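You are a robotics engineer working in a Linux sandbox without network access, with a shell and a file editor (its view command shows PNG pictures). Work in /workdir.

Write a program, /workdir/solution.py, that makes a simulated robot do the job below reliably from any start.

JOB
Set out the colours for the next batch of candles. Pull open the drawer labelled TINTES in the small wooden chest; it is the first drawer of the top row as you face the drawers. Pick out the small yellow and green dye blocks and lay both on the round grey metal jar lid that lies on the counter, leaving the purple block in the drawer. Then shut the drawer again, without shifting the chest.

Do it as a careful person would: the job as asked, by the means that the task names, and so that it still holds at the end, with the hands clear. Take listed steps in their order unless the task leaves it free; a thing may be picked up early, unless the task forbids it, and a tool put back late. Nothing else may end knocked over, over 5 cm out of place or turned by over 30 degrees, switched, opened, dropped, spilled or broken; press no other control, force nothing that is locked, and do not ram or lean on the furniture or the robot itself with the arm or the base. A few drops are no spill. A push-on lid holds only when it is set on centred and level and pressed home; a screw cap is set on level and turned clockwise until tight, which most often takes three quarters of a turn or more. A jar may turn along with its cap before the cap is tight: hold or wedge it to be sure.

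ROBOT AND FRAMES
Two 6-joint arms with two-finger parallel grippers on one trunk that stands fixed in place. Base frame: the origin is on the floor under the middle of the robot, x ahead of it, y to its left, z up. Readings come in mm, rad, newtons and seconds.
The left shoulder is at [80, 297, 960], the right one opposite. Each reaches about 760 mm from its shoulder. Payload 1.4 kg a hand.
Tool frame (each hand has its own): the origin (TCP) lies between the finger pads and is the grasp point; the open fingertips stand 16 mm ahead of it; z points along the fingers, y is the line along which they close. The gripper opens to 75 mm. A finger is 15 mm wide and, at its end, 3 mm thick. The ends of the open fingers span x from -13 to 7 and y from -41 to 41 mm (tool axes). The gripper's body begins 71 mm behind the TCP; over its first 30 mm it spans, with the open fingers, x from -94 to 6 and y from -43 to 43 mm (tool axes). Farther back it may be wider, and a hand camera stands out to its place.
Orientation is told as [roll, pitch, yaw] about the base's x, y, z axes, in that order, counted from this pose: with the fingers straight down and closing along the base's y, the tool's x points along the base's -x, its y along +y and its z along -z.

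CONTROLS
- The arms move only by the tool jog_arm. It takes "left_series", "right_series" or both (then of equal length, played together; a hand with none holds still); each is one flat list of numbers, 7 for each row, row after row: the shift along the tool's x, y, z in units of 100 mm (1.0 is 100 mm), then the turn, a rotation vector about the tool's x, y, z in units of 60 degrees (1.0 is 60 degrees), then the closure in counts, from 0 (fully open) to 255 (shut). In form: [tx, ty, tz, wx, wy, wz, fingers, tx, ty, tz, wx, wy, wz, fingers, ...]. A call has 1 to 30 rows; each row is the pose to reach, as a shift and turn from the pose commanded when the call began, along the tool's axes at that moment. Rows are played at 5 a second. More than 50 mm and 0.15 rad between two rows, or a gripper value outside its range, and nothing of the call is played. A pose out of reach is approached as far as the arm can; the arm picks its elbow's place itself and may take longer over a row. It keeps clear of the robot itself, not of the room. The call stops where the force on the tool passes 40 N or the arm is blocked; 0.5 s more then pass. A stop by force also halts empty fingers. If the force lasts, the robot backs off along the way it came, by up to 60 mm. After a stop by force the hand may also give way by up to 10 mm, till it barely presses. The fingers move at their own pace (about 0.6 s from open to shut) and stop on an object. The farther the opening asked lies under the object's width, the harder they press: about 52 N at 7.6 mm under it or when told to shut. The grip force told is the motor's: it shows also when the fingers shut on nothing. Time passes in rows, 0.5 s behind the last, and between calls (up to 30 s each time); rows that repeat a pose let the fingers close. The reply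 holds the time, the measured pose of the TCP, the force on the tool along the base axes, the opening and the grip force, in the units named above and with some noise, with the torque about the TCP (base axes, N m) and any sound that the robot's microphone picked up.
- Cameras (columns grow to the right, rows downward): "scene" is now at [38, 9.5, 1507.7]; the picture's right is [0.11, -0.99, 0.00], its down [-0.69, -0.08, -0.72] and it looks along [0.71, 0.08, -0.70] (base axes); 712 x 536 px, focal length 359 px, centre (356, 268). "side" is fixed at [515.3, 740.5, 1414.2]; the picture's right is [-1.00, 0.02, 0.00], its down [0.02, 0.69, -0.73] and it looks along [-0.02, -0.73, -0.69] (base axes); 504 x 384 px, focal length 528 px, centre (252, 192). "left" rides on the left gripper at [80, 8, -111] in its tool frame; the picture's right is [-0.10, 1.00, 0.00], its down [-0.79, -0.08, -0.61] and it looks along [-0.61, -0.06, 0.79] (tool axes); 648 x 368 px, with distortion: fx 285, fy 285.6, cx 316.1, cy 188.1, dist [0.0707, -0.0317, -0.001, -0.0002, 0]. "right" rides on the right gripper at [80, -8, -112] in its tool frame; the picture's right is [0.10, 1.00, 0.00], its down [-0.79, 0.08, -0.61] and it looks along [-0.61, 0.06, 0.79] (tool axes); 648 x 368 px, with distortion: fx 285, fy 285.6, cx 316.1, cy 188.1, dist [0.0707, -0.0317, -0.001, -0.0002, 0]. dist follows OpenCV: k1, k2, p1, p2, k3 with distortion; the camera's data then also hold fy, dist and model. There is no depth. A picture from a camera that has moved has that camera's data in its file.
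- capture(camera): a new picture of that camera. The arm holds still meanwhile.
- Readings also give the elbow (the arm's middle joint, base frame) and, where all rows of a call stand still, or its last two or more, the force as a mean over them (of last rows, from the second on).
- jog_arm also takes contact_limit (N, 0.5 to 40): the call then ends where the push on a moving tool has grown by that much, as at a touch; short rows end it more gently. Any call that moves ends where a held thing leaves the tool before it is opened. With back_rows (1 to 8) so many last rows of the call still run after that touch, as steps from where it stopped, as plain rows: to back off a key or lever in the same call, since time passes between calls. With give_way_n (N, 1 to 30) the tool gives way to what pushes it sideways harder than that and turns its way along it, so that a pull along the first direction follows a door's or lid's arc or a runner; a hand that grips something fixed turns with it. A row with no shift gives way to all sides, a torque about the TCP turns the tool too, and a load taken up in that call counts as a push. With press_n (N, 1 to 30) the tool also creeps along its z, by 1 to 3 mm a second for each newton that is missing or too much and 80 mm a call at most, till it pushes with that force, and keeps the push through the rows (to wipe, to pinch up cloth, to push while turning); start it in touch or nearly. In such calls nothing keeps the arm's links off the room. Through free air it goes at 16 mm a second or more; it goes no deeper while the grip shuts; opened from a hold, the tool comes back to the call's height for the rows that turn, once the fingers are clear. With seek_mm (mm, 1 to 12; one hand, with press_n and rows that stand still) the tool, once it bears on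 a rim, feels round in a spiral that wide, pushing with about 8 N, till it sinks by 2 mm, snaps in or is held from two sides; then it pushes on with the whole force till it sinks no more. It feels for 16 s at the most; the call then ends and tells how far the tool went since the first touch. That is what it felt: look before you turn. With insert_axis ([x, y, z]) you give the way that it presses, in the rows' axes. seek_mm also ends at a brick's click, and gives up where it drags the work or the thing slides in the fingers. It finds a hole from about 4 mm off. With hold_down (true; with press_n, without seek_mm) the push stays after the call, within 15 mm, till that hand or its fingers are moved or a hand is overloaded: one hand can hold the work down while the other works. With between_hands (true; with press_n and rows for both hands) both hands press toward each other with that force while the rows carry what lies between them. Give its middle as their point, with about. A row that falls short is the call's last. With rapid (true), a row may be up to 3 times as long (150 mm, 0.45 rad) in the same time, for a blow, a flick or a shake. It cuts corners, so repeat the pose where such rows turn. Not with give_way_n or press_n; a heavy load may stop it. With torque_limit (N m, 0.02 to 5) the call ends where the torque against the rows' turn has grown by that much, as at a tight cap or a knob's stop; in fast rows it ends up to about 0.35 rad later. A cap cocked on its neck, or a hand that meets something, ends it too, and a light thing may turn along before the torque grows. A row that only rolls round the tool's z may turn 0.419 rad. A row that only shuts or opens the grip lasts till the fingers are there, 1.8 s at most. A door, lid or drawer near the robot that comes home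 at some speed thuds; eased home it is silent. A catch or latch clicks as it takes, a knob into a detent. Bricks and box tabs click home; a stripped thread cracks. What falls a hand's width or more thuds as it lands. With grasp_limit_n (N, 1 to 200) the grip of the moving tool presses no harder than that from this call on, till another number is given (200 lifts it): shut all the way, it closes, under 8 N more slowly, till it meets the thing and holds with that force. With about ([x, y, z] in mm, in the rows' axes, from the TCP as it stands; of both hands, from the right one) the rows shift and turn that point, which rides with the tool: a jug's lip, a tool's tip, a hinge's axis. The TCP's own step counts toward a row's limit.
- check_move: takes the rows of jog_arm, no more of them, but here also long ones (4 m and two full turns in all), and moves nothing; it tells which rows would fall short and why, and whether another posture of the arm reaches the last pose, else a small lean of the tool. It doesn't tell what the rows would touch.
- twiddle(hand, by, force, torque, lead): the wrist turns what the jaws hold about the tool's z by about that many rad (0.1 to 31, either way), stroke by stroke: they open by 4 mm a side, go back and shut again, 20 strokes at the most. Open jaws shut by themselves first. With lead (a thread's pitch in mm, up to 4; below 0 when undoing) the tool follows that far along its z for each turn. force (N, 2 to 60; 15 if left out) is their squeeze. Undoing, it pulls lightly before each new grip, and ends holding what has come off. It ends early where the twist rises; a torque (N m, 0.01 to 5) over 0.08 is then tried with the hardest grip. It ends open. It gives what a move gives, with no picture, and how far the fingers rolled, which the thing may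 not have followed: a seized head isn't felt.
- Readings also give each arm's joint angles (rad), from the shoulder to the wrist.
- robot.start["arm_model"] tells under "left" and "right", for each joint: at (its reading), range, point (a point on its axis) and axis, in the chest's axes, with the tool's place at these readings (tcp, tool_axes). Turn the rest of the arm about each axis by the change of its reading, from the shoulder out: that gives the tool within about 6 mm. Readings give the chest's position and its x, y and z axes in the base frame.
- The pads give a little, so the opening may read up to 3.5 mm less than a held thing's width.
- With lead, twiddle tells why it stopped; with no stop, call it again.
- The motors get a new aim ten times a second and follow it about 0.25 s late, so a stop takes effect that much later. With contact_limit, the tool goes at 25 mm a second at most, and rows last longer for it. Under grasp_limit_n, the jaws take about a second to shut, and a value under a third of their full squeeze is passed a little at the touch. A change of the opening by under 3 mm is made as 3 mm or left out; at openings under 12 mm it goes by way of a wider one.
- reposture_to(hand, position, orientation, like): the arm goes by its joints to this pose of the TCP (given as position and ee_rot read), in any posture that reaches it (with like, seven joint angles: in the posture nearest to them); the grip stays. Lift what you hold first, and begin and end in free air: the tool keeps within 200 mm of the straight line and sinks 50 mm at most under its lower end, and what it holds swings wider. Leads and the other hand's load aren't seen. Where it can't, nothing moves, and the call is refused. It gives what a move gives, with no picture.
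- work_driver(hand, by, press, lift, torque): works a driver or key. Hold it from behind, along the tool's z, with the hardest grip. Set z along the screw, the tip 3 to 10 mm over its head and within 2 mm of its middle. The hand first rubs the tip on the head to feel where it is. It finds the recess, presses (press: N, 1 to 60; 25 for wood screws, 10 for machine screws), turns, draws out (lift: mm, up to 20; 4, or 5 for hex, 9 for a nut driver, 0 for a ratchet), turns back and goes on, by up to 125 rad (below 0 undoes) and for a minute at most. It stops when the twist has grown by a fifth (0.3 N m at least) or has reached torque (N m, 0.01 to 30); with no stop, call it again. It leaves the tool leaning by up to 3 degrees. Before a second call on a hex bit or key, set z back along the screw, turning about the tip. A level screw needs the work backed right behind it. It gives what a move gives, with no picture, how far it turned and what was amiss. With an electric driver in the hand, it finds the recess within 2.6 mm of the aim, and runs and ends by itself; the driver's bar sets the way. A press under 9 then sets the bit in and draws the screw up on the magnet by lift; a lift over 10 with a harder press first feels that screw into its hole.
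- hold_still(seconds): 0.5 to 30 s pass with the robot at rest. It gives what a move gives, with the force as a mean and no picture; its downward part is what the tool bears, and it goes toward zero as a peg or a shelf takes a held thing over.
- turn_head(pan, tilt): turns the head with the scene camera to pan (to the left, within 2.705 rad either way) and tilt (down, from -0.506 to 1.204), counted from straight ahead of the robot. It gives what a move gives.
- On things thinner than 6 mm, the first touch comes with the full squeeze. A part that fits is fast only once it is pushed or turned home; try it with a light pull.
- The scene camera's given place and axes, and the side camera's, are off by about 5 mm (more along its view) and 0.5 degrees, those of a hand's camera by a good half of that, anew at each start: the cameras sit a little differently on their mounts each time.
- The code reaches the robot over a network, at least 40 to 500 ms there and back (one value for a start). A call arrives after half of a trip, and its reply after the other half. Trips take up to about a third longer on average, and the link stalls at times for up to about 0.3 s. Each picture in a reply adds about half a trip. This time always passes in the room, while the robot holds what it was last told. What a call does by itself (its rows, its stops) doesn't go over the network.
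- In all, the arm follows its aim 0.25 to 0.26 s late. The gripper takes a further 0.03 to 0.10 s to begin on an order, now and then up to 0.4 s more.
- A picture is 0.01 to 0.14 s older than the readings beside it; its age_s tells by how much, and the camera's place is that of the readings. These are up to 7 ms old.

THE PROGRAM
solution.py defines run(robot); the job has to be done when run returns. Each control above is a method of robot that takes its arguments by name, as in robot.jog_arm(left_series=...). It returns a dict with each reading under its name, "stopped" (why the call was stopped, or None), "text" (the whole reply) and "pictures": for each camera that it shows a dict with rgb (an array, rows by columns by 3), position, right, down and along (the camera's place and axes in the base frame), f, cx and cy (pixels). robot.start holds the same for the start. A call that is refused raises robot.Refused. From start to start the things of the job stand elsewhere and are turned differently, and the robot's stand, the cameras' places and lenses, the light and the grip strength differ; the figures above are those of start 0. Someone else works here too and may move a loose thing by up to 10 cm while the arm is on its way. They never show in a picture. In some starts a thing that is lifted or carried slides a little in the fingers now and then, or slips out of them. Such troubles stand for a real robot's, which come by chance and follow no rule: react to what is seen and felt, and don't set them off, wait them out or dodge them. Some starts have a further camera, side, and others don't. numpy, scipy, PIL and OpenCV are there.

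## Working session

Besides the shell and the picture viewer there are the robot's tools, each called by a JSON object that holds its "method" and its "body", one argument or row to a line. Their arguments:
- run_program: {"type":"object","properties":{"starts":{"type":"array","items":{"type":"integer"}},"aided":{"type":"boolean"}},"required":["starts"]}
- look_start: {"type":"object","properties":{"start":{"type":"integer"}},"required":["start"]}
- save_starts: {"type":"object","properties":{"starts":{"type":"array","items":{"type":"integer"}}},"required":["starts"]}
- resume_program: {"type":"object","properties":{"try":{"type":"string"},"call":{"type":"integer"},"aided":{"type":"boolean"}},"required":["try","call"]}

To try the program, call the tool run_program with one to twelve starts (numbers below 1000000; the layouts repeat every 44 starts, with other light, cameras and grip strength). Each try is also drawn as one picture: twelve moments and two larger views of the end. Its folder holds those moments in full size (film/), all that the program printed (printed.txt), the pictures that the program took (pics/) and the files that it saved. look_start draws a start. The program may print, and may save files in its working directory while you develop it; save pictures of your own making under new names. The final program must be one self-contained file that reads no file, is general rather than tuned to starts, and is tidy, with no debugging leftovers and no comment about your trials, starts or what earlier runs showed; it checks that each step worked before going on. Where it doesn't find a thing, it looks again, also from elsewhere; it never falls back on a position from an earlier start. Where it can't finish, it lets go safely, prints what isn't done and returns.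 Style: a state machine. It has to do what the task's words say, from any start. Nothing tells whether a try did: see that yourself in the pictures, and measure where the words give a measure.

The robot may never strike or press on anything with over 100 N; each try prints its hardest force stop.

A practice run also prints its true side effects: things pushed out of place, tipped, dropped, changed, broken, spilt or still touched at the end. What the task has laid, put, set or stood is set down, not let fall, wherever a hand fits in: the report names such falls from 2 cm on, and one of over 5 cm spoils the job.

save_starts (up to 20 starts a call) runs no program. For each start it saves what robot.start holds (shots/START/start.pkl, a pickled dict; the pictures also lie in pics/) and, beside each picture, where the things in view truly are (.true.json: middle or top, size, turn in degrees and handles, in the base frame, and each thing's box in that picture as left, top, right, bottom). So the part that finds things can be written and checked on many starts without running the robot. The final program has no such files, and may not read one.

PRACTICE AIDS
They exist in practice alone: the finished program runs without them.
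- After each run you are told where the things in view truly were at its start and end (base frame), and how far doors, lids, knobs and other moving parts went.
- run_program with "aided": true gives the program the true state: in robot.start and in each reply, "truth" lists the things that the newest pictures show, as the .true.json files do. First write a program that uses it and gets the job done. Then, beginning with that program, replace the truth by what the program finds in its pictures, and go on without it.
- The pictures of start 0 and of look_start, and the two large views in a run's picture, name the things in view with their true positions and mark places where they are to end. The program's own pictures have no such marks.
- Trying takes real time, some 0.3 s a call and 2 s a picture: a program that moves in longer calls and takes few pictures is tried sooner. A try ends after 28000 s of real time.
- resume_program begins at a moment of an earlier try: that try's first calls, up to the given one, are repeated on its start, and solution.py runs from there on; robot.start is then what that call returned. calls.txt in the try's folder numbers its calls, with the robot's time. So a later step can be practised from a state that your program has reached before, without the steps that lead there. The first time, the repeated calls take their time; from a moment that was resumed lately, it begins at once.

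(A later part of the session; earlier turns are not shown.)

```bash
cd /workdir && cat src/g_arm.py src/h_plan.py
```

```text
class Setback(Exception):
    """A step did not go as planned; the weight tells how much of the patience for the job that uses up."""

    def __init__(self, reason, weight=1):
        super().__init__(reason)
        self.weight = weight


class Link:
    """The robot, with the newest of each of its readings."""

    def __init__(self, robot):
        self.robot, self.readings = robot, dict(robot.start)

    def call(self, control, **arguments):
        try:
            reply = getattr(self.robot, control)(**arguments)
        except self.robot.Refused as refusal:
            raise Setback(f"{control} was refused: {refusal}") from None
        self.readings.update(reply)
        return reply

    def picture(self, camera):
        return View(self.call("capture", camera=camera)["pictures"][camera])


def hand_spheres():
    """Spheres that cover the shut hand: x, y, z, radius, and the side to which each goes as the hand opens."""
    depth, back, thick = FINGER_PROFILE[::-1].T
    spheres = []
    for k, z in enumerate(np.r_[np.arange(16, -55, -2.5), -60, -66]):
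        edge, outer = np.interp(z, depth, back), np.interp(z, depth, thick)
        section = [(FINGER_FRONT, outer), (edge, outer)] + [(edge / 2, outer)] * (k % 3 == 0)
        section += [(FINGER_FRONT, 0), (edge, 0)] * (k < 6 or k % 4 == 0)
        spheres += [(x, side * y, z, 0, side) for x, y in section for side in (-1, 1)]
    spheres += [(x, y, -85, 17, 0) for x in (-79, -56, -32, -9) for y in (-29, 0, 29)]
    spheres += [(-44, 0, z, radius, 0) for z, radius in ((-120, 36), (-166, 42))]
    spheres += [(20, 0, -125, 12, 0), (45, 0, -125, 12, 0), (80, 0, -111, 28, 0)]
    return np.array(spheres, float)


HAND = hand_spheres()
# Spheres that cover the forearm's end and the wrist's motors: the link, the middle from its end, the radius.
WRIST = [(2, (-70, 0, 0), 42), (2, (0, 0, 0), 46), (3, (-40, 0, 35), 42), (3, (0, 0, 62), 42)]
FULL_GAP = 75.0
# How far each joint comes to rest short of its command, going up and going down.
JOINT_LAG = np.radians([[0.22, 0.54, 0.43, 0.22, 0.36, 0.17], [-0.22, -0.82, -0.43, -0.35, -0.34, -0.17]])
PARK = {"left": Pose([300, 380, 1000], FINGERS_DOWN), "right": Pose([290, -440, 1000], FINGERS_DOWN)}
SWIFT, STEADY, GENTLE = 30.0, 10.0, 4.0  # mm a row
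TOUCH = 2.5  # mm past a surface: the soft arm then just rests its fingertips on it


def hand_points(tools, gap):
    opened = np.asarray(gap)[..., None, None] / 2 * HAND[:, 4:] * tools.R[..., None, :, 1]
    return tools.outward(HAND[:, :3]) + opened


class Arm:
    """One arm. Its readings are off, so a Kalman filter learns from each picture of the chest what has to be added
    to the six joint angles and to the base. Poses given to it and told by it are true ones."""

    def __init__(self, link, room, side):
        self.link, self.room, self.side, self.base = link, room, side, ARM_BASE[side]
        self.command = self.read()
        self.mount = Mount(self.command.inverse() @ View(link.readings["pictures"][side]).pose)
        self.errors = np.zeros(9)
        self.cover = np.diag(np.r_[np.radians([1.5, 2, 2, 2, 2, 2]), 8, 8, 3] ** 2)
        self.last_seen = self.joints()
        self.fingers, self.held, self.view = 0, None, None

    def read(self):
        angles = self.link.readings[self.side + "_ee_rot"]
        return Pose(self.link.readings[self.side + "_position"],
                    Rotation.from_euler("xyz", angles).as_matrix() @ FINGERS_DOWN)

    def gap(self):
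        return float(self.link.readings[self.side + "_finger_gap"])

    def joints(self):
        return joints_for(self.base, self.read())

    def pose_at(self, joints, errors=None):
        errors = self.errors if errors is None else errors
        return tool_at(self.base, joints + errors[..., :6]).shifted(errors[..., 6:])

    def pose(self):
        return self.pose_at(self.joints())

    def joints_to(self, tools):
        return joints_for(self.base + self.errors[6:], tools) - self.errors[:6]

    def margin(self, joints):
        """How far the nearest joint is from an end, be it as read or as it truly stands."""
        return np.minimum(joint_margin(joints), joint_margin(joints + self.errors[:6]))

    def reaches(self, tools, margin=0.0):
        """Whether the joints can take the tool there, with the camera clear of the robot's own table."""
        joints = self.joints_to(tools)
        beyond = (tool_at(self.base, joints) @ self.mount.nominal).p - ROBOT_TABLE.corners()[-1]
        return (self.margin(joints) >= margin) & ((beyond[..., 0] > 39 + 200 * margin) | (beyond[..., 2] > 29))

    def clearance(self, tools, gap, solids, held=None):
        """The room round the hand and the wrist at these poses, and round a held block (in the tool's frame)."""
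        links = link_ends(self.base, joints_for(self.base, tools))
        wrist = np.concatenate([links[link].outward([middle]) for link, middle, _ in WRIST], -2)
        parts = [(hand_points(tools, gap), HAND[:, 3]), (wrist, [radius for *_, radius in WRIST])]
        parts += [] if held is None else [(tools.outward(held.corners()), 0)]
        return np.min([clearance(points, radii, solids) for points, radii in parts], 0)

    def play(self, tools, **options):
        """Sends tool poses, as the robot reads them, as the rows of one call."""
        local = self.command.inverse() @ tools
        rows = np.c_[local.p / 100, turn_between(np.eye(3), local.R) / np.radians(60), [self.fingers] * len(local.p)]
        reply = self.link.call("jog_arm", **{self.side + "_series": rows.ravel().tolist()}, **options)
        self.command = tools[-1]
        short = [f"{key}: {reply[key]}" for key in reply if "out of reach" in key]
        if reply["stopped"] or short:
            self.command = self.read()
            raise Setback(f"the {self.side} arm stopped: {reply['stopped'] or short[0]}")

    def glide(self, corners, pace):
        """Follows a line through these joint angles, eased in and out, each joint led by what friction holds back."""
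        start = self.joints()
        corners = np.vstack([start, corners])
        line = along(corners, np.arange(len(corners)), np.linspace(0, len(corners) - 1, 6 * len(corners)))
        tools = tool_at(self.base, line)
        steps = np.linalg.norm(tools[:-1].way_to(tools[1:]).reshape(-1, 2, 3), axis=-1) * [1, 300]
        length = np.r_[0, np.cumsum(steps.max(1) + 1e-6)]
        share = np.linspace(0, 1, int(1.5 * length[-1] / pace) + 4)[1:]
        rows = along(line, length, length[-1] * share ** 2 * (3 - 2 * share))
        lead, leads = joints_for(self.base, self.command) - start, []
        for k, step in enumerate(np.diff(rows, axis=0, prepend=[start])):
            ahead = (np.sign(step) * (rows[k:] - rows[k] + step)).max(0)
            lead = np.where(ahead > np.radians(0.05), np.where(step > 0, *JOINT_LAG), lead)
            leads.append(lead)
        for part in np.array_split(rows + leads, -(-len(rows) // 24)):
            self.play(tool_at(self.base, part))
            behind = self.command.way_to(self.read())
            if np.linalg.norm(behind[:3]) > 32:
                self.play(self.command.nudged(np.linspace(0, 1, 9)[1:, None] * behind))
                raise Setback(f"something holds the {self.side} arm back")

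    def miss(self, tool):
        """How far the hand is from this pose; the arm cannot set its height as finely as the rest."""
        return np.linalg.norm((tool.p - self.pose().p) * [1, 1, 0.6])

    def settle(self, tool, tolerance):
        """Corrects the joints that fell short of this pose or ran over."""
        goal = self.joints_to(tool)
        for _ in range(3):
            if self.miss(tool) < tolerance:
                break
            share = np.clip((goal - self.joints()) / np.radians(0.1), -1, 1)
            self.play(tool_at(self.base, goal + np.abs(share) * np.where(share > 0, *JOINT_LAG))[None])

    def follow(self, tools, pace):
        """Glides through true poses."""
        joints = self.joints_to(tools).reshape(-1, 6)
        if joint_margin(joints).min() < -0.02 and joints[:, 2].min() < 0.1:
            raise Setback(f"the {self.side} arm cannot reach so far")
        self.glide(joints, pace)

    def touch_down(self, tool):
        """Lowers the hand till it rests on the surface under this pose."""
        self.follow(tool.shifted(-TOUCH * UP), GENTLE)
        self.settle(tool.shifted(-TOUCH * UP), 4.0)

    def grip(self, gap, force=200):
        self.fingers = int(round(255 * np.clip(1 - gap / FULL_GAP, 0, 1)))
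        self.play(self.command.shifted(np.zeros((6 if gap == 0 else 3, 3))), grasp_limit_n=force)

    def look(self):
        """Takes a picture with the hand's camera and learns from the chest in it; the view gets its true pose."""
        view = self.link.picture(self.side)
        joints = joints_for(self.base, view.pose @ self.mount.nominal.inverse())
        if self.held is None:
            self.mount.learn(view, self.gap())
        mask_own_hand(view, self.mount.pose, self.gap())
        self.view, view.pose = copy(view), self.pose_at(joints) @ self.mount.pose
        mask_table(view)
        moved, self.last_seen = np.abs(joints - self.last_seen), joints
        drift = 0.012 * moved + np.minimum(moved, np.radians(0.4)) * [0.7, 0.15, 0.15, 0.2, 0.4, 0.4]
        self.cover += np.diag(np.r_[drift + 1e-4, np.full(3, 0.1 + 0.7 * moved.max())] ** 2)
        self.learn(view, joints)
        view.pose = self.pose_at(joints) @ self.mount.pose
        return view

    def learn(self, view, joints):
        """The filter's update, which is left out if too little of the chest shows."""
        room = self.room

        def camera(errors):
            return room.chest.inverse() @ self.pose_at(joints, errors) @ self.mount.pose

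        steps = np.diag([1e-4] * 6 + [0.01] * 3)
        slopes, cover = np.zeros((7, 10)), np.zeros((10, 10))
        slopes[:6, :9] = camera(self.errors).way_to(camera(self.errors + steps)).T / steps.diagonal()
        slopes[6, 9], cover[:9, :9], cover[9, 9] = 1, self.cover, room.opening_spread ** 2
        spread = slopes @ cover @ slopes.T + np.diag([0.4] * 3 + [0.002] * 3 + [0.1]) ** 2
        matches = []
        for doubt, search in ((1.5, False), (1.5, True), (4.0, True)):
            matches.append(Match(view, camera(self.errors), room.opening, doubt ** 2 * spread, search))
            match = max(matches, key=lambda m: m.found.sum() - 0.3 * m.change @ np.linalg.solve(spread, m.change))
            if match.share > (0.7 if search else 0.9):
                break
        if match.share < 0.6 or match.count < 25:
            if match.count > 100 * match.share and match.share < 0.45:
                raise Setback("the chest is not where it was seen")
            return
        riding = match.line.rides & view.sees(match.line.uv)
        if riding.sum() > 40 and match.found[riding].mean() < 0.2:
            raise Setback("the drawer is not where it was seen")
        told, change = match.told / 3, np.zeros(10)
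        cover = np.linalg.inv(np.linalg.inv(cover) + slopes.T @ told @ slopes)
        for _ in range(3):
            left = np.r_[camera(self.errors + change[:9]).way_to(match.pose), match.opening - room.opening - change[9]]
            change = cover @ slopes.T @ (told @ (left + slopes @ change) + match.pull / 3)
        self.errors, self.cover = self.errors + change[:9], cover[:9, :9]
        room.slide_drawer(room.opening + change[9], np.hypot(np.sqrt(cover[9, 9]), 0.2))


CLEAR = 24.0  # mm round the hand on its way from one place to another
WAY_STEP = 5.0
LEAST_ROOM = 1.5  # mm round the hand where it takes or lays a block
KNOB_GAP, DRAG_GAP, LET_GO = 40.0, 4.0, 9.0
HAND_OVER = 3.0  # the cost of laying a block on the counter for the other arm
Plan = namedtuple("Plan", "cost arm way gap")


def strain(arm, tools):
    """The cost of postures near the arm's full length or a joint's end; infinite beyond them."""
    joints = arm.joints_to(tools)
    cost = 8 * np.maximum(0.55 - joints[..., 2], 0) + 10 * np.maximum(0.15 - arm.margin(joints), 0)
    return np.where(arm.reaches(tools, 0.02), cost, np.inf)


def way_out(arm, tool, gap, solids, held=None):
    """The clearest line of poses from a tight place out into free air, or None."""
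    steps = np.arange(0, 181, WAY_STEP)
    slant, upright, lean, side = combinations(np.radians([0, 15, 30, 45, 60, 90]), [0, 15, 35], [0, 0.003], [0, 1])
    back = unit(np.array([arm.base - tool.p, np.cross(UP, tool.R[:, 1])]) * [1, 1, 0])[side.astype(int)]
    later = np.maximum(steps - upright[:, None], 0)[..., None]
    onward = np.cos(slant)[:, None] * UP + np.sin(slant)[:, None] * back
    ways = tool.nudged(np.concatenate([steps[:, None] * UP + later * (onward - UP)[:, None],
                                       later * (lean[:, None] * np.cross(UP, back))[:, None]], -1))
    room = arm.clearance(ways, gap, solids, held)
    beyond = np.cumsum((room >= CLEAR) & (steps >= 50), 1)
    used = beyond - ((room >= CLEAR) & (steps >= 50)) == 0
    cost = np.where(used, np.exp(-room / 3) + 0.02, 0).sum(1) + 0.3 * slant + 50 * lean + 5 * (beyond[:, -1] == 0)
    joints = arm.joints_to(ways)
    cost += np.where(used, np.where(arm.reaches(ways), 2 * np.maximum(0.5 - joints[..., 2], 0), np.inf), 0).max(1)
    cost[np.where(used, room, 60).min(1) < min(room[0, 0], 3) - 1.5] = np.inf
    best = cost.argmin()
    return ways[best][used[best]] if np.isfinite(cost[best]) else None


def first_with_way(options, solids):
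    """Of (cost, arm, tool, gap), the cheapest to which a way leads."""
    for cost, arm, tool, gap in sorted(options, key=lambda option: option[0])[:12]:
        way = way_out(arm, tool, gap, solids) if np.isfinite(cost) else None
        if way is not None:
            return Plan(cost, arm, way, gap)
    return None


def route(arm, goal, solids):
    """Joint angles that lead to the goal: straight if that is clear, else by way of raised poses."""
    def raised(tool, height):
        tools = tool.shifted(height * UP + np.arange(0, 201, 10)[:, None] * unit((arm.base - tool.p) * [1, 1, 0]))
        joints = arm.joints_to(tools)
        return joints[np.minimum(arm.margin(joints), 0).argmax()].clip(JOINT_LOW, JOINT_HIGH)

    start, options = arm.pose(), []
    for first, last in combinations([0, 40, 90, 160], [0, 40, 90, 160]).T:
        corners = np.array([arm.joints(), raised(start, first), raised(goal, last), arm.joints_to(goal)])
        tools = arm.pose_at(along(corners, range(4), np.r_[0:1:6j, 1:2:30j, 2:3:6j]))
        room = arm.clearance(tools, arm.gap(), solids, arm.held)
        gone = np.r_[0, np.cumsum(np.linalg.norm(np.diff(tools.p, axis=0), axis=1))]
        wanted = np.minimum(np.minimum(room[0] + 0.15 * gone, room[-1] + 0.15 * (gone[-1] - gone)), CLEAR + 10)
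        options.append((gone[-1] + 40 * (wanted - room).max() + 100 * np.maximum(-room.min(), 0), corners[1:]))
    return min(options, key=lambda option: option[0])[1]


def plan_view(arms, room, targets):
    """An arm and a pose from which its camera sees as many of the points as it can, and some of the chest."""
    bearing, height, reach = combinations(np.radians(range(0, 360, 30)), np.radians([42, 55, 68, 82]), [190, 230, 290])
    eyes = targets.mean(0) + reach[:, None] * np.c_[np.cos(height) * np.cos(bearing),
                                                    np.cos(height) * np.sin(bearing), np.sin(height)]
    marks = room.chest.outward([(x, y, z) for x, z in ((-4, 60), (-4, 137), (0, 162), (100, 162))
                                for y in (-60, 50, 165)] + [(-4 - room.opening, DRAWER_Y + y, 150) for y in (-48, 48)])
    points = np.vstack([targets[::1 + len(targets) // 60], marks])
    open_to_eye = np.array([~room.hidden(eye, points - 0.01 * (points - eye)) for eye in eyes])
    yaw, pitch, roll = combinations(range(-120, 121, 20), range(-45, 31, 15), range(-45, 46, 15))
    options = []
    for arm in arms:
        cameras = Pose(eyes, (hand_axes(yaw, pitch, roll) @ arm.mount.pose.R)[:, None])
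        tools = cameras @ arm.mount.pose.inverse()
        cost = strain(arm, tools) + 0.004 * reach + 0.01 * np.abs(roll)[:, None] - 0.8 * np.sin(height)
        i, j = np.nonzero(np.isfinite(cost))
        if not len(i):
            continue
        uv = arm.view.project((points - eyes[j, None]) @ cameras.R[i, j], Pose(np.zeros(3), np.eye(3)))
        seen = arm.view.sees(uv) & (np.abs(uv / arm.view.centre - 1) < 0.9).all(-1) & open_to_eye[j]
        cost = cost[i, j] + 10 * (1 - seen[:, :-len(marks)].mean(1)) - 0.35 * seen[:, -len(marks):].sum(1).clip(0, 7)
        cost += 0.3 * np.abs(arm.joints_to(tools[i, j]) - arm.joints()).max(-1)
        best = np.argsort(cost)[:1500]
        tools, cost = tools[i[best], j[best]], cost[best]
        cost += np.maximum(CLEAR + 6 - arm.clearance(tools, arm.gap(), room.solids()), 0)
        options.append((cost.min(), arm, tools[cost.argmin()]))
    if not options:
        raise Setback("no hand's camera can be brought to look there")
    return min(options, key=lambda option: option[0])[1:]


def plan_knob(arms, room, opening):
    """How to take the knob so that the same hold can slide the drawer to this opening."""
    yaw, pitch, shallow = combinations([-8, 0, 8], range(-70, -24, 5), [0, 1])
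    axes = room.chest.R @ hand_axes(yaw, pitch)
    on_pad = [-1, 0, 9] + shallow[:, None] * [-2.5, 0, 2]
    tools = Pose(room.chest.outward(KNOB - [room.opening, 0, 0]) - (axes @ on_pad[..., None])[..., 0], axes)
    stroke = np.linspace(0, room.opening - opening, 4)[:, None, None] * room.chest.R[:, 0]
    options = []
    for arm in arms:
        cost = 6 * np.exp(-arm.clearance(tools, KNOB_GAP, room.solids(knob=False)[1:]) / 2)
        cost += 0.2 * np.abs(yaw) + ((pitch + 45) / 15) ** 2 + shallow + strain(arm, tools.shifted(stroke)).max(0)
        options += [(cost[k], arm, tools[k], KNOB_GAP) for k in range(len(cost))]
    return first_with_way(options, room.solids())


def lowest_tip(axes, gap):
    return hand_points(Pose(np.zeros(3), axes), gap)[..., :40, 2].min(-1)


def laid_poses(arm, room, spots, axes, held):
    """Tool poses that bring the held block down on these spots, and the costs of the hand's surroundings there."""
    gap = np.abs(held.pose.R[1]) @ held.size + LET_GO
    low = np.minimum(lowest_tip(axes, gap), (axes[:, 2] @ held.corners().T).min(-1))
    tools = Pose(spots - np.c_[(axes @ held.pose.p)[:, :2], low - 0.5], axes)
    free = arm.clearance(tools, gap, room.solids_over(spots.reshape(-1, 3).mean(0)))
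    cost = np.where(free < LEAST_ROOM, np.inf, 6 * np.exp(-free / 5))
    cost += 12 * np.exp(-arm.clearance(tools, gap, room.blocks.values(), held) / 3)
    camera = tools.outward(HAND[-1:, :3])[..., 0, :]
    unknown = np.clip(1 - room.bare_margin(camera) / 30, 0, 1)
    return tools, cost + 3 * unknown * np.clip((COUNTER_Z + 100 - camera[..., 2]) / 30, 0, 1), gap


def tilt_cost(normals, axes):
    """For a block's flat side (tool frame, rows) and tool axes (columns): the cost of how it leans when laid."""
    tilt = np.degrees(np.arccos(np.abs(normals @ axes[:, 2].T).clip(0, 1)))
    return np.minimum((tilt / 20) ** 2, 5 + tilt / 20)


def placings(arm, room, spot, held):
    """The tool axes with which the arm can lay the held block on the spot, and their costs."""
    yaw, pitch, roll = combinations(range(-120, 121, 10), range(-60, 21, 5), [-10, 0, 10])
    axes = hand_axes(yaw, pitch, roll)
    cost = strain(arm, Pose(spot - axes @ [2, 0, TIP_Z], axes)) + (pitch / 45) ** 2 + (roll / 15) ** 2
    axes, cost = axes[np.isfinite(cost)], cost[np.isfinite(cost)]
    return axes, cost + laid_poses(arm, room, spot, axes, held)[1]


def lid_placings(arm, room):
    """The same for a spot on the lid, before a block is in the hand."""
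    empty = copy(room)
    empty.blocks = {}
    return placings(arm, empty, room.lid, Solid(Pose([1, 0, 11], np.eye(3)), FLAT))


def plan_laying(arm, room, spots):
    """How to lay the held block on one of the spots, which lie close together."""
    held, empty = arm.held, copy(room)
    empty.blocks = {}
    axes, cost = placings(arm, empty, spots.mean(0), held)
    tilt = tilt_cost(held.pose.R[None, :, held.size.argmin()], axes)[0]
    best = np.argsort(cost + tilt)[:40]
    if not len(best):
        return None
    tools, cost, gap = laid_poses(arm, room, spots[:, None], axes[best], held)
    cost += strain(arm, tools) + tilt[best] + 1 - tools.R[..., 2, 2] ** 2
    options = [(cost[k], arm, tools[k], gap) for k in np.ndindex(cost.shape)]
    return first_with_way(options, room.solids_over(spots.mean(0)) + list(room.blocks.values()))


def lid_spots(room):
    return room.lid + 15 * circle(12)


def hand_over_spots(arms, room):
    """Places on the bare counter, best first, that both arms reach and from which the chest is in sight."""
    spots = room.counter[::3, ::3].reshape(-1, 3)
    cost = 0.1 * np.maximum(60 - room.bare_margin(spots), 0) + np.where(room.bare_margin(spots) < 30, np.inf, 0)
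    cost += 0.004 * np.linalg.norm(spots - room.drawer().p, axis=1)
    cost += 0.05 * np.maximum(120 - np.min([solid.distance(spots + 100 * UP) for solid in room.solids()[4:]
                                            if solid.top() > COUNTER_Z], 0), 0)
    for arm in arms:
        out = spots - arm.base
        axes = hand_axes(np.degrees(np.arctan2(out[:, 1], out[:, 0])), np.array([[-15], [-25], [-35]]))
        cost += (strain(arm, Pose(spots - axes @ [2, 0, TIP_Z], axes)) + [[0], [0.5], [1.5]]).min(0)
    return spots[np.argsort(cost)[:min(np.isfinite(cost).sum(), 5)]]


def held_as(block, tool):
    """The block in the tool's frame once the pads have centred it and set it upright between them."""
    pose = tool.inverse() @ block.pose
    side = pose.R[:, np.abs(pose.R[1]).argmax()]
    return Solid(Pose(pose.p * [1, 0, 1], turn(np.cross(side, [0, np.sign(side[1]), 0])) @ pose.R), block.size)


def plan_pick(arms, room, colour):
    """The arm and the grasp that take this block with the most room and best bring it on to the lid."""
    block, options = room.blocks[colour], []
    foot = block.foot()
    others = [other for other in room.blocks.values() if other is not block]
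    solids = room.solids_over(foot) + others
    pad = np.array([(x, 0, z) for x in np.arange(-14, 7, 1.5) for z in np.arange(4, 16.1, 1.5)
                    if x >= np.interp(z, *FINGER_PROFILE[::-1, :2].T)])

    def grasps(arm, axes, spare, shift):
        gap = np.abs(axes[..., 1] @ block.pose.R) @ (block.size - 1) + 1 + 2 * spare
        low, on_pad = lowest_tip(axes, gap), pad @ axes.swapaxes(-1, -2)
        depth = block.size[2] - 0.5 + low[..., None] - on_pad[..., 2]
        weight = depth.clip(1e-6, 1)[..., None]
        middle = (on_pad * weight).sum(-2) / weight.sum(-2)
        tools = Pose(foot + shift + np.concatenate([-middle[..., :2], 0.5 - low[..., None]], -1), axes)
        free = arm.clearance(tools, gap, solids)
        across = np.linspace(-0.5, 0.5, 13)[:, None] * (gap[..., None] * axes[..., 1])[..., None, :]
        hemmed_in = (free < LEAST_ROOM) | (clearance(tools.outward([[0, 0, 12]]) + across, 0, solids) < 0)
        cost = 6 * np.exp(-free / 2.5) + 0.02 * (shift ** 2).sum(-1)
        cost += 12 * np.exp(-(spare - np.abs((shift * axes[..., 1]).sum(-1))) / 2)
        hold = depth.max(-1) - BLOCK_WIDTH / 2 * np.abs(axes[..., 2, 1])
        return tools, gap, cost + 0.25 * np.maximum(6 - hold, 0) ** 2, hemmed_in

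    quarter, askew, pitch, roll = combinations(range(0, 360, 90), range(-25, 26, 5),
                                               range(-55, 21, 5), range(-12, 13, 4))
    every = block.pose.R @ hand_axes(quarter + askew, pitch, roll)
    onward = {arm: lid_placings(arm, room) for arm in arms}
    by_other = HAND_OVER + min(cost.min(initial=np.inf) for _, cost in onward.values())
    if np.isinf(by_other):
        raise Setback("no hand can reach the lid", weight=3)
    for arm in arms:
        keep = np.isfinite(strain(arm, Pose(foot - every @ [2, 0, TIP_Z], every)))
        axes, own = every[keep], (askew[keep] / 20) ** 2
        normals = block.pose.R[:, block.size.argmin()] @ axes
        places, costs = onward[arm]
        own += (tilt_cost(normals, places) + costs).min(1, initial=by_other)
        tools, _, cost, hemmed_in = grasps(arm, axes, 4.0, np.zeros(3))
        best = np.argsort(cost + own + strain(arm, tools) + 3 * hemmed_in)[:50]
        if not len(best):
            continue
        spare, x, y = combinations([2.5, 3.5, 5, 7], [-3, -1.5, 0, 1.5, 3], [-3, -1.5, 0, 1.5, 3])
        tools, gap, cost, hemmed_in = grasps(arm, axes[best, None], spare, np.c_[x, y, 0 * x])
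        cost += np.where(hemmed_in, np.inf, own[best, None] + strain(arm, tools))
        options += [(cost[k, i], arm, tools[k, i], gap[k, i]) for k, i in enumerate(cost.argmin(1))]
    return first_with_way(options, solids + [block])


def plan_drag(arms, room, colour):
    """How to draw a hemmed-in block into the open with the fingertips on its top: a plan and the stroke."""
    block = room.blocks[colour]
    solids = room.solids_over(block.foot()) + [other for other in room.blocks.values() if other is not block]
    strokes = np.concatenate([length * circle(16) for length in (16, 24, 32)])
    path = block.pose.p + np.linspace(0, 1, 8)[:, None, None] * strokes
    free = clearance(path[..., None, :], 0, solids)
    airy = clearance(path[..., None, :] + np.outer([10, 35, 60], UP), 0, solids)
    useful = (free.min(0) > min(free[0, 0], 11) - 0.5) & (airy[-1] > airy[0] + 4)
    out_of_reach = Setback(f"no hand can reach the {colour} block", weight=2)
    if not useful.any():
        raise out_of_reach
    strokes, airy = strokes[useful], airy[-1, useful]
    *angles, off = combinations(range(-120, 121, 10), range(-65, 16, 5), range(-30, 31, 10), [0, 5])
    axes = hand_axes(*angles)
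    tips = hand_points(Pose(np.zeros(3), axes), DRAG_GAP)[:, :40]
    on_top = block.foot() + UP * block.size[2] + off[:, None] * unit(strokes[airy.argmax()])
    every, options = Pose(on_top - tips[np.arange(len(tips)), tips[..., 2].argmin(1)], axes), []
    for arm in arms:
        cost = strain(arm, every) + 0.3 * off + 1 - axes[:, 2, 2] ** 2
        tools, cost = every[np.isfinite(cost)], cost[np.isfinite(cost)]
        best = np.argsort(cost + 6 * np.exp(-arm.clearance(tools, DRAG_GAP, solids) / 3))[:60]
        swept = tools[best].shifted(np.linspace(0, 1, 3)[:, None, None, None] * strokes[:, None])
        free = arm.clearance(swept, DRAG_GAP, solids).min(0)
        cost = cost[best] + 6 * np.exp(-free / 3) + strain(arm, swept[-1]) - 0.1 * airy[:, None]
        options += [(cost[i, k], arm, swept[0, i, k], strokes[i]) for i, k in np.argwhere(free > LEAST_ROOM - 1)]
    for cost, arm, tool, stroke in sorted(options, key=lambda option: option[0])[:40]:
        plan = first_with_way([(cost, arm, tool, DRAG_GAP)], solids)
        if plan is not None:
            return plan, stroke
    raise out_of_reach
```

```bash
cd /workdir && cat src/c_hand.py src/e_chain.py src/z_debug.py; ls runs | tail -30; cat t62.py t63.py
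```

```text
# The fingers in the tool's frame: at each z, the x of the back edge and the thickness.
TIP_Z, FINGER_FRONT = 16.0, 6.5
FINGER_PROFILE = np.array([(16, -4.6, 2.7), (8, -10.2, 3.8), (2, -15.6, 4.9), (-4, -21, 6.0), (-12, -28.3, 7.4),
                           (-19, -34.7, 10.3), (-25, -40.2, 12.8), (-30, -45, 14.9), (-35, -50, 17), (-40, -58, 19),
                           (-46, -71.5, 21.5), (-52, -89, 23.5), (-58, -92, 24), (-66, -94, 24)])
# A finger's outline as its own camera sees it: the line's ends (y from the pad), the way inward, its samples.
FINGER_OUTLINE = [((6.5, 2.9, 13.2), (6.5, 7.2, -11), (0, -1, 0), 12),
                  ((6.5, 7.8, -13), (6.5, 21.2, -45.1), (0, -1, 0), 10),
                  ((-5.5, 0, 13.2), (-19, 0.1, -1.8), (0, 1, 0), 8),
                  ((-20.8, 0.2, -3.8), (-35, 1.2, -19.3), (0, 1, 0), 5),
                  ((-3, 0, 14.2), (4.8, 0, 14.2), (0, 1, 0), 4),
                  ((6.5, 0.9, 14.2), (6.5, 1.8, 14.2), (-1, 0, 0), 4)]


def mask_own_hand(view, mount, gap):
    """Marks the pixels that the hand hides from its own camera; mount is the camera's pose on the tool."""
    hidden = np.zeros(view.free.shape, np.uint8)
    z, back, thick = FINGER_PROFILE.T
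    for side in (-1, 1):
        rings = np.stack([np.stack(np.broadcast_arrays(x, side * (gap / 2 + y), z), -1)
                          for x in (FINGER_FRONT, back) for y in (0.0, thick)], 1)
        for pair in zip(rings, rings[1:]):
            corners = view.project(np.concatenate(pair), mount).astype(np.int32)
            cv2.fillConvexPoly(hidden, cv2.convexHull(corners), 1)
    body = [(x, y, z) for x in (FINGER_FRONT + 4, -40) for y in (-48, 48) for z in (-58, -100)]
    body += [(FINGER_FRONT + 4, side * (gap / 2 + 24), z) for side in (-1, 1) for z in (-58, -80)]
    cv2.fillConvexPoly(hidden, cv2.convexHull(view.project(body, mount).astype(np.int32)), 1)
    view.free = 1.0 - cv2.dilate(hidden, np.ones((7, 7), np.uint8)).astype(np.float32)


class Mount:
    """The hand camera's true place on the tool, told by where the fingers show in its first pictures."""

    def __init__(self, nominal):
        self.nominal = self.pose = nominal
        across, ahead = np.arange(-7, 7.1, 0.4), np.arange(-13, 13.1, 0.8)
        shifts = np.stack(np.meshgrid(across, across, ahead, indexing="ij"), -1)
        self.shifts = shifts @ nominal.R.T
        self.score = -0.15 * ((shifts / [1.7, 1.7, 3.6]) ** 2).sum(-1)
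        self.pictures = 0

    def learn(self, view, gap):
        if self.pictures >= 6 or gap < 20:
            return
        self.pictures += 1
        rgb = blur(view.rgb, 0.7)
        value = rgb.max(-1) + 0.7 * (rgb[..., 0] - rgb[..., 2]).clip(0)
        contrast = cv2.morphologyEx(value, cv2.MORPH_GRADIENT, np.ones((7, 7)))
        slope = np.dstack(np.gradient(value)[::-1]) * (2.5 / (blur(contrast, 2.0) + 25))[..., None]
        for side in (-1, 1):
            for start, end, inward, count in FINGER_OUTLINE:
                line = (np.linspace(start, end, count) + [0, gap / 2, 0]) * [1, side, 1]
                first, last, inside = view.project([line[0], line[-1], line[0] + np.multiply(inward, [1, side, 1])],
                                                   self.nominal)
                normal = unit((last - first)[::-1] * [1, -1])
                rise = (slope @ normal * np.sign((first - inside) @ normal)).clip(0).astype(np.float32)
                for point in line:
                    self.score += sample(rise, view.project(point - self.shifts, self.nominal))
        weight = np.exp(self.score - self.score.max())
        self.pose = self.nominal.shifted(np.tensordot(weight, self.shifts, 3) / weight.sum())


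# An arm's joints: heading, shoulder, elbow, wrist pitch, wrist swing and twist, each followed by a link along x.
ARM_BASE = {"left": np.array([60.0, 300.0, 960.0]), "right": np.array([60.0, -300.0, 960.0])}
JOINT_AXES = np.eye(3)[[2, 1, 1, 1, 2, 0]]
LINKS = np.array([20.0, 264.0, 252.3, 74.0, 0.0, 0.0])
JOINT_LOW = np.array([-2.5, -3.1, 0.2, -1.29, -1.53, -2.05])
JOINT_HIGH = np.array([2.5, 0.48, 2.81, 1.77, 1.53, 2.05])
FLANGE = Pose([166.3, 0, -44], [[0, 0, 1], [0, 1, 0], [-1, 0, 0]])


def link_ends(base, joints):
    """The frames at the ends of the six links."""
    frames = [Pose(base, np.eye(3))]
    for k, (axis, length) in enumerate(zip(JOINT_AXES, LINKS)):
        axes = turn(axis * joints[..., k:k + 1])
        frames.append(frames[-1] @ Pose(axes[..., 0] * length, axes))
    return frames[1:]


def tool_at(base, joints):
    return link_ends(base, joints)[-1] @ FLANGE


def joints_for(base, tool):
    """Joint angles for tool poses, elbow up; an elbow below 0 stands for a pose beyond the arm's length."""
    wrist = tool @ FLANGE.inverse()
    x, y, z = np.moveaxis(wrist.p - base, -1, 0)
    heading = np.arctan2(y, x)
    axes = turn(-heading[..., None] * UP) @ wrist.R
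    lean = np.arctan2(-axes[..., 2, 0], axes[..., 0, 0])
    swing = np.arcsin(np.clip(axes[..., 1, 0], -1, 1))
    twist = np.arctan2(-axes[..., 1, 2], axes[..., 1, 1])
    hub, upper, fore, last = LINKS[:4]
    out, down = np.hypot(x, y) - hub - last * np.cos(lean), -z - last * np.sin(lean)
    cosine = (out ** 2 + down ** 2 - upper ** 2 - fore ** 2) / (2 * upper * fore)
    elbow = np.arccos(np.clip(cosine, -1, 1)) - np.sqrt(2 * np.maximum(cosine - 1, 0))
    shoulder = np.arctan2(down, out) - np.arctan2(fore * np.sin(elbow), upper + fore * np.cos(elbow))
    return np.stack([heading, shoulder, elbow, lean - shoulder - elbow, swing, twist], -1)


def joint_margin(joints):
    return np.minimum(joints - JOINT_LOW, JOINT_HIGH - joints).min(-1)


# ---- development only ----
import pickle, traceback, time as _time
np.set_printoptions(precision=1, suppress=True, linewidth=220)
_LOG, _EV, _SUM = [], [], []
def _say(*a): _EV.append(' '.join(str(x) for x in a))
def _ang(T):
    y, r, p = Rotation.from_matrix(T.R @ FINGERS_DOWN).as_euler('ZXY', degrees=True); return '(%.0f %.0f %.0f)' % (y, p, r)
def _wrap(cls, name, after=None, before=None):
    f = getattr(cls, name)
    def g(self, *a, **k):
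        b = before(self, *a, **k) if before else None
        r = f(self, *a, **k)
        if after: after(self, r, b, *a, **k)
        return r
    setattr(cls, name, g)
_N = [0]; _M = []; _PRIOR = {}
def _call(self, r, b, control, **k):
    _N[0] += 1
    if control == 'jog_arm':
        side = 'left' if 'left_series' in k else 'right'
        _say('      call', _N[0], 't', r['t'], side[0], len(k[side + '_series']) // 7, 'rows F', np.array(r[side + '_force']), 'gap', r[side + '_finger_gap'], r['stopped'] or '', [(x, r[x]) for x in r if 'sound' in x or 'hear' in x] or '')
_wrap(Link, 'call', _call)
_wrap(Match, '__init__', lambda self, r, b, *a, **k: _M.append(self))
def _keep(view, name, room, extra=None):
    _LOG.append(dict(n=_N[0], name=name, rgb=view.rgb.astype(np.uint8), free=view.free > 0.5, pose=(view.pose.p, view.pose.R), f=view.f, centre=view.centre, dist=view.dist,
                     chest=room.chest and (room.chest.p, room.chest.R), opening=room.opening, lid=room.lid,
                     blocks={c: (b.pose.p, b.pose.R, b.size) for c, b in room.blocks.items()}, extra=extra))
def _look(self):
    b = self.pose(); err = ''
    try: return _look0(self)
    except Setback as e: err = 'FAILED'; raise
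    finally:
        v = _PRIOR['view']; m = max(_M[_PRIOR['first']:], key=lambda m: m.found.sum()); d = b.way_to(self.pose()); ri = m.line.rides & v.sees(m.line.uv)
        _say('   look', _N[0], self.side[0], self.room.chest.inward(self.pose().p), _ang(self.pose()), 'n', m.count, '%.2f' % m.share, 'ride %d/%d' % (m.found[ri].sum(), ri.sum()), 'corr', d[:3], '%.1f deg' % np.degrees(np.linalg.norm(d[3:])), 'op %.1f' % self.room.opening, err or ('' if m.share >= 0.6 and m.count >= 25 else 'UNSURE'))
        _keep(v, self.side, self.room, dict(uv=m.line.uv, found=m.found, sign=m.line.sign, joints=self.joints(), errors=self.errors.copy(), told=m.told, cam=(m.pose.p, m.pose.R), mount=(self.mount.pose.p, self.mount.pose.R), gap=self.gap(), count=m.count, share=m.share, prior={k: x for k, x in _PRIOR.items() if k != 'view'}, side=self.side, held=self.held is not None))
_look0, Arm.look = Arm.look, _look
_wrap(Arm, 'learn', None, lambda self, v, j: _PRIOR.update(view=v, errors=self.errors.copy(), cover=self.cover.copy(), opening=self.room.opening, spread=self.room.opening_spread, joints=j, first=len(_M)))
def _play(self, tools, **k):
    if len(tools.p) > 3 and self.room.chest is not None and 'grasp_limit_n' not in k:
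        T = self.pose_at(joints_for(self.base, tools)); c = self.clearance(T, self.gap(), self.room.solids(), self.held)
        _say('      rows', self.side[0], 'clear', np.round(c[::max(1, len(c) // 10)]).astype(int), 'min %.1f at' % c.min(), self.room.chest.inward(T.p[c.argmin()]))
_wrap(Arm, 'play', None, _play)
_wrap(Arm, 'follow', lambda self, r, b, tools, pace: _say('    follow', 'miss', self.pose().p - tools.p.reshape(-1, 3)[-1], 'calls', _N[0] - b), lambda self, *a: _N[0])
_wrap(Arm, 'settle', lambda self, r, b, tool, t: _N[0] > b and _say('    settle', 'miss', self.pose().p - tool.p, 'calls', _N[0] - b), lambda self, *a: _N[0])
_wrap(Arm, 'grip', lambda self, r, b, *a: _say('    grip', a, '->', self.gap()))
def _chest(self, r, b, v):
    m = max(_M[b:], key=lambda m: m.count); _say('   scene', r, m.count, '%.2f' % m.share, self.chest and self.chest.outward(KNOB), 'op %.1f' % m.opening); _keep(v, 'scene', self, dict(uv=m.line.uv, found=m.found, sign=m.line.sign))
_wrap(Room, 'see_chest', _chest, lambda self, v: len(_M))
def _fn(name, fmt):
    f = globals()[name]
    def g(*a, **k):
        r = f(*a, **k); _say(fmt(r, *a)); return r
    globals()[name] = g
_L = []
def _tap(name):
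    f = globals()[name]
    def g(*a): r = f(*a); _L.append(r); return r
    globals()[name] = g
_tap('search_lid'); _tap('fit_lid')
def _lid(self, r, b, *a):
    s, f = max(zip(_L[b::2], _L[b + 1::2]), key=lambda x: x[0][1] + x[1][1]); _say('     lid', r, f[0], '%.2f %.2f' % (s[1], f[1]))
_wrap(Room, 'see_lid', _lid, lambda *a: len(_L))
_fn('fit_block', lambda r, v, c, *a: '     fit_block %s %s yaw %.0f h %d fill %.2f' % (c, r[0].p, np.degrees(np.arctan2(r[0].R[1, 0], r[0].R[0, 0])), r[1][2], r[2]) if r[0] else '     fit_block none')
for _n in ('plan_knob', 'plan_pick', 'plan_laying'):
    _fn(_n, lambda p, *a, _n=_n: '  %s %s' % (_n, p and '%s c%.1f %s %s g%.0f n%d' % (p.arm.side, p.cost, p.way[0].p, _ang(p.way[0]), p.gap, len(p.way.p))))
_fn('plan_drag', lambda r, *a: '  plan_drag %s c%.1f %s %s stroke %s' % (r[0].arm.side, r[0].cost, r[0].way[0].p, _ang(r[0].way[0]), r[1]))
_wrap(Room, 'spot_block', lambda self, r, b, v, c, *a: _say('     spot', c, r[0], '%.2f' % r[1]))
def _state(name):
    def before(self):
        _say('==', name, self.colour, 'call', _N[0], 't', self.link.readings['t']); _SUM.append('DRAG' if name == 'free_block' else ''.join(w[0] for w in name.split('_')).upper())
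    _wrap(Job, name, None, before)
for _s in State:
    if _s is not State.END: _state(_s.name.lower())
_print = print
def print(*a): _say('!!', *a); _print(*a)
_run = run
def run(robot):
    t = _time.process_time()
    try: _run(robot)
    except Exception: print(traceback.format_exc()[-900:])
    finally:
        open('events.txt', 'w').write('\n'.join(_EV) + '\n'); pickle.dump(_LOG, open('views.pkl', 'wb'))
        _print(' '.join(_SUM), '| calls', _N[0], 'pics', len(_LOG), 'cpu %.0f' % (_time.process_time() - t))
021_start23
021_start25
021_start3
021_start39
021_start40
021_start41
021_start5
021_start6
022_start12
022_start16
022_start40
023_start40
024_start16
024_start40
024_start7
025_start0
025_start22
025_start28
026_start1001
026_start1002
026_start1003
026_start1004
026_start1005
026_start1006
026_start1007
026_start1008
026_start1009
026_start1010
026_start1011
026_start1012
from t53 import *
import dev
def state(run,n):
    V=views(run); room=room_of(V[n]); room.bare=np.full(room.counter.shape[:2],100,np.float32)
    link=Link(Rb); arms=[Arm(link,room,side) for side in ARM_BASE]
    for k,v in V.items():
        e=v.d['extra']
        if k<=n and e and 'errors' in e:
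            a=arms[e['side']=='right']; a.errors=e['errors']; a.mount.pose=Pose(*e['mount'])
    return V,room,arms
if __name__=='__main__':
    V,room,arms=state('runs/025_start0',108)
    print(room.lid, room.blocks.keys())
    room.blocks['yellow']=Solid(Pose([459.4,-58.7,724],turn(UP*np.radians(24))),FLAT)
    G=dev.__dict__; f0=G['first_with_way']
    def f(options,solids):
        o=sorted(options,key=lambda o:o[0]); print(' options',len(o))
        for c,arm,T,g in o[:5]: print('   ',arm.side,round(c,1),ang(T),arm.clearance(T,g,solids).round(1), way_out(arm,T,g,solids) is not None)
        return f0(options,solids)
    G['first_with_way']=f
    print(plan_pick(arms,room,'yellow'))
    print([lid_placings(a,room)[1].min(initial=np.inf) for a in arms])
from dev import *
import sys
V=views(sys.argv[1]); c=sys.argv[2]; ims=[]
for n in map(int,sys.argv[3:]):
    v=V[n]; b=[w for k,w in V.items() if k>n][0].d['blocks'].get(c) or v.d['blocks'][c]; B=Solid(Pose(b[0],b[1]),b[2])
    im=(255*(v.rgb[:,:,::-1]/255)**0.7).astype(np.uint8); im=(im*(0.7+0.3*v.free[...,None])).astype(np.uint8)
    u=v.project(B.pose.p[None])[0].round().astype(int); h=45
    im=cv2.copyMakeBorder(im,h,h,h,h,0)[u[1]:u[1]+2*h,u[0]:u[0]+2*h]; im=cv2.resize(im,None,fx=3.5,fy=3.5,interpolation=cv2.INTER_CUBIC)
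    for k,q in enumerate(v.project(B.corners())): cv2.circle(im,tuple(((q-u+h+.5)*3.5).astype(int).tolist()),2,(255,255,255) if k%2 else (255,0,0),-1)
    cv2.putText(im,'%d elev %.0f'%(n,np.degrees(np.arcsin(unit(v.pose.p-B.pose.p)[2]))),(3,12),0,0.45,(0,255,255),1); ims.append(im)
while len(ims)%4: ims.append(ims[0]*0)
cv2.imwrite('/tmp/o.png',np.vstack([np.hstack(ims[i:i+4]) for i in range(0,len(ims),4)]))
```

```bash
cd /workdir && grep -v "^      \(call\|rows\)" runs/026_start1008/events.txt | awk '/== lay_block/{c++} c>=2' | head -120; cat runs/026_start1008/printed.txt | head -30
```

```text
== lay_block yellow call 79 t 147.1
  plan_laying right c1.5 [601.4  80.2 751. ] (20 -45 0) g23 n11
!! Setback: the right arm stopped: stopped in row 3 (right hand): the held thing left the tool; the commanded pose is now the measured one
== recover yellow call 81 t 153.2
    grip (23.0,) -> 23.0
== find_things yellow call 82 t 154.6
   scene True 485 0.91 [490.9 -66.4 828. ] op 94.4
     lid True [616.2  96.1 732. ] 0.59 1.00
== find_block yellow call 86 t 163.7
   scene True 489 0.92 [490.9 -66.4 828. ] op 94.4
     lid True [616.3  96.1 732. ] 0.59 1.00
     spot yellow [563.6 121.  720. ] 0.61
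   look 90 l [ 28.2 284.3 124.2] (-20 -16 -30) n 216 0.97 ride 29/29 corr [2.1 3.5 0.2] 0.4 deg op 93.5 
     lid True [617.4  97.3 732. ] 0.77 1.00
     spot yellow [565.6 121.  720. ] 0.77
     fit_block yellow [563.6 122.5 727. ] yaw 126 h 14 fill 0.86
     spot green [612.9 116.8 732. ] 1.00
     fit_block green [615.4 115.8 736. ] yaw 60 h 8 fill 0.81
     spot purple [563.4  43.3 732. ] 0.00
== pick_block yellow call 90 t 176.9
  plan_pick left c3.1 [554.  117.2 737. ] (26 -50 4) g30 n11
    grip (np.float64(29.890724955397005),) -> 30.0
   look 93 l [ 24.4 279.8  58.1] (26 -50 4) n 55 1.00 ride 0/0 corr [1.1 0.4 0.2] 0.2 deg op 93.5 
     fit_block yellow [567.1 123.  727. ] yaw 132 h 14 fill 0.93
    follow miss [ 1.9 -0.6  0.8] calls 1
    settle miss [ 0.1 -1.3 -0. ] calls 3
   look 98 l [ 41.3 285.9  30.5] (26 -50 4) n 50 1.00 ride 0/0 corr [ 0.  -1.2  0.6] 0.2 deg op 93.5 
     fit_block yellow [576.1 127.  727. ] yaw 144 h 14 fill 0.92
    settle miss [ 1.  -1.1  0.7] calls 3
   look 102 l [ 50.7 289.7  30.8] (26 -50 4) n 46 1.00 ride 0/0 corr [-0.4 -1.6  0.1] 0.2 deg op 93.5 
     fit_block yellow [573.1 126.  727. ] yaw 144 h 14 fill 0.80
    settle miss [-0.1 -0.2 -1.9] calls 3
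   look 106 l [ 47.3 293.   27.6] (26 -50 4) n 43 1.00 ride 0/0 corr [ 0.3  1.8 -0.4] 0.2 deg op 93.5 
     fit_block yellow [577.1 127.  727. ] yaw 144 h 14 fill 0.94
    follow miss [ 2.1 -2.  -3.2] calls 1
== find_block yellow call 107 t 198.5
   look 109 l [ -8.7 237.5 168.7] (-20 -16 -15) n 216 0.93 ride 68/82 corr [-2.2 -2.2 -0.8] 0.4 deg op 95.7 
     lid True [616.5  97.1 733.5] 0.71 1.00
     spot yellow [563.1 123.  720. ] 0.87
     fit_block yellow [566.1 122.  724. ] yaw 15 h 8 fill 0.47
   look 111 l [ 23.3 282.  124.7] (-20 -15 -30) n 216 0.97 ride 28/30 corr [-0.3 -0.1  0.8] 0.2 deg op 95.7 
     spot yellow [565.1 121.  720. ] 0.78
     fit_block yellow [563.6 122.5 727. ] yaw 126 h 14 fill 0.86
     spot green [612.  116.6 733.5] 1.00
     fit_block green [614.  116.1 737.5] yaw 60 h 8 fill 0.79
     spot purple [562.5  43.1 733.5] 0.00
== pick_block yellow call 111 t 206.8
  plan_pick left c3.1 [554.  117.2 737. ] (26 -50 4) g30 n11
    grip (np.float64(29.890724955397005),) -> 30.0
   look 114 l [ 24.3 283.5  56.9] (26 -50 4) n 54 0.98 ride 0/0 corr [ 1.4  3.2 -0. ] 0.4 deg op 95.7 
     fit_block yellow [566.1 123.  727. ] yaw 138 h 14 fill 0.92
    follow miss [ 2.2 -1.4  1. ] calls 1
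    settle miss [ 1.8 -1.6  0.7] calls 3
   look 119 l [ 41.4 284.6  30.9] (26 -50 4) n 51 1.00 ride 0/0 corr [-0.6 -2.2  0.3] 0.3 deg op 95.7 
     fit_block yellow [573.1 126.5 727. ] yaw 84 h 14 fill 0.95
    settle miss [ 2.2 -0.5  1.2] calls 3
   look 123 l [ 49.7 291.2  31.6] (26 -50 4) n 45 0.98 ride 0/0 corr [ 0.4 -0.3  0.4] 0.1 deg op 95.7 
     fit_block yellow [571.1 125.  727. ] yaw 84 h 14 fill 0.86
    settle miss [ 0.7 -0.7  0.1] calls 3
   look 127 l [ 46.2 292.1  29.5] (26 -50 4) n 43 1.00 ride 0/0 corr [ 0.4  2.4 -0.5] 0.3 deg op 95.7 
     fit_block yellow [574.1 126.5 727. ] yaw 84 h 14 fill 0.94
    follow miss [ 2.5 -1.6  1. ] calls 1
    settle miss [ 0.1 -0.6 -0.1] calls 3
   look 132 l [ 52.  291.2  21.4] (26 -50 4) n 42 1.00 ride 0/0 corr [-0.7 -2.3  0.2] 0.3 deg op 95.7 
     fit_block yellow [583.6 131.  727. ] yaw 144 h 14 fill 0.99
    follow miss [ 2.  -0.6 -3.2] calls 1
== find_block yellow call 133 t 232.4
   look 135 l [ -0.4 243.1 163.3] (-20 -15 -15) n 211 0.94 ride 47/63 corr [-0.7 -0.7  0.1] 0.3 deg op 95.8 
     lid True [616.7  97.2 733.2] 0.71 1.00
     spot yellow [563.6 123.  720. ] 0.87
     fit_block yellow [565.6 122.  724. ] yaw 15 h 8 fill 0.42
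   look 137 l [ 23.2 283.  122.4] (-20 -15 -30) n 216 0.97 ride 28/30 corr [-0.4 -0.  -0.1] 0.2 deg op 95.8 
     spot yellow [563.6 123.  720. ] 0.77
     fit_block yellow [563.6 122.5 727. ] yaw 126 h 14 fill 0.90
     spot green [612.2 116.7 733.2] 1.00
     fit_block green [614.2 116.2 737.2] yaw 63 h 8 fill 0.77
     spot purple [562.7  43.2 733.2] 0.00
== pick_block yellow call 137 t 240.4
  plan_pick left c3.1 [554.  117.2 737. ] (26 -50 4) g30 n11
    grip (np.float64(29.890724955397005),) -> 30.0
   look 140 l [ 24.3 283.3  56.9] (26 -50 4) n 53 0.98 ride 0/0 corr [ 1.3  3.3 -0.1] 0.4 deg op 95.8 
     fit_block yellow [565.6 123.  727. ] yaw 138 h 14 fill 0.95
    follow miss [ 1.6 -1.1  0.7] calls 1
    settle miss [ 2.5 -2.1  1.8] calls 3
   look 145 l [ 41.6 284.3  32.1] (26 -50 4) n 51 0.98 ride 0/0 corr [-0.5 -2.   0.3] 0.3 deg op 95.8 
     fit_block yellow [572.1 126.5 727. ] yaw 90 h 14 fill 0.94
    settle miss [ 1.4 -0.6  0.6] calls 3
   look 149 l [ 47.4 290.7  30.7] (26 -50 4) n 45 1.00 ride 0/0 corr [-0.1 -0.7  0.1] 0.1 deg op 95.8 
     fit_block yellow [570.6 125.5 727. ] yaw 84 h 14 fill 0.88
    settle miss [ 1.5 -1.9 -0.1] calls 3
   look 153 l [ 46.9 291.3  29.7] (26 -50 4) n 44 0.98 ride 0/0 corr [ 0.8  2.3 -0.1] 0.3 deg op 95.8 
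     fit_block yellow [574.1 127.  727. ] yaw 144 h 14 fill 0.95
    follow miss [ 2.4 -1.3  0.8] calls 1
    settle miss [ 2.5 -1.5  1.4] calls 3
   look 158 l [ 54.3 290.9  22.7] (26 -50 4) n 43 1.00 ride 0/0 corr [-0.9 -2.2  0. ] 0.2 deg op 95.8 
     fit_block yellow [582.1 131.5 727. ] yaw 156 h 14 fill 0.91
    follow miss [ 2.  -1.4 -2.4] calls 1
== find_block yellow call 159 t 266.4
   look 161 l [ -2.2 242.8 171.7] (-21 -16 -15) n 231 0.93 ride 55/73 corr [-0.7 -0.9  0.3] 0.2 deg op 95.9 
     lid True [617.5  97.1 732.8] 0.71 1.00
     spot yellow [564.1 121.5 720. ] 0.86
     fit_block yellow [566.1 122.  724. ] yaw 15 h 8 fill 0.41
   look 163 l [ 26.7 279.8 126.1] (-20 -16 -30) n 217 0.98 ride 27/28 corr [-0.6 -0.3 -0. ] 0.1 deg op 95.9 
     spot yellow [564.1 121.5 720. ] 0.77
     fit_block yellow [563.6 122.5 727. ] yaw 126 h 14 fill 0.88
     spot green [613.  116.6 732.8] 1.00
     fit_block green [615.  116.1 736.8] yaw 63 h 8 fill 0.77
     spot purple [563.5  43.1 732.8] 0.00
== pick_block yellow call 163 t 274.5
  plan_pick left c3.0 [554.  117.2 737. ] (26 -50 4) g30 n11
    grip (np.float64(29.890724955397005),) -> 30.0
   look 166 l [ 23.5 283.5  56.7] (26 -50 4) n 54 0.98 ride 0/0 corr [ 1.1  3.8 -0.6] 0.4 deg op 95.9 
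     fit_block yellow [565.6 123.5 727. ] yaw 138 h 14 fill 0.94
    follow miss [ 1.5 -1.6 -0.1] calls 1
    settle miss [-0.9  0.6 -1.8] calls 3
   look 171 l [ 37.8 286.9  28.2] (26 -50 4) n 48 1.00 ride 0/0 corr [-0.9 -2.5  0.1] 0.3 deg op 95.9 
     fit_block yellow [575.1 128.5 727. ] yaw 144 h 14 fill 1.00
    settle miss [ 1.7 -0.   1. ] calls 3
   look 175 l [ 50.7 293.7  30.8] (26 -50 4) n 42 0.98 ride 0/0 corr [-0.1 -0.2 -0.1] 0.0 deg op 95.9 
     fit_block yellow [571.6 126.5 727. ] yaw 90 h 14 fill 0.90
Setback: the right arm stopped: stopped in row 3 (right hand): the held thing left the tool; the commanded pose is now the measured one
solution.py:565: RuntimeWarning: invalid value encountered in scalar divide
  best = (score[at], Pose(middle, turn(UP * yaw)), size, on_top[at] / top.sum())
Setback: the left hand does not get where it should
Not done: the yellow block is not on the lid
FT OD FB PB LB FB FB PB LB R FT FB PB FB PB FB PB FB PB FB PB FB PB FB PB FB PB FB PB FB PB FB PB FB PB FB PB FB PB FB PB FB PB FB PB FB PB FB PB FB PB FB PB FB PB FB PB FB PB FB PB FB PB FB PB FB PB FB PB FB PB FB PB FB PB FB PB FB PB FB PB FB PB FB PB FB PB FB PB R GU R R | calls 884 pics 254 cpu 213
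```

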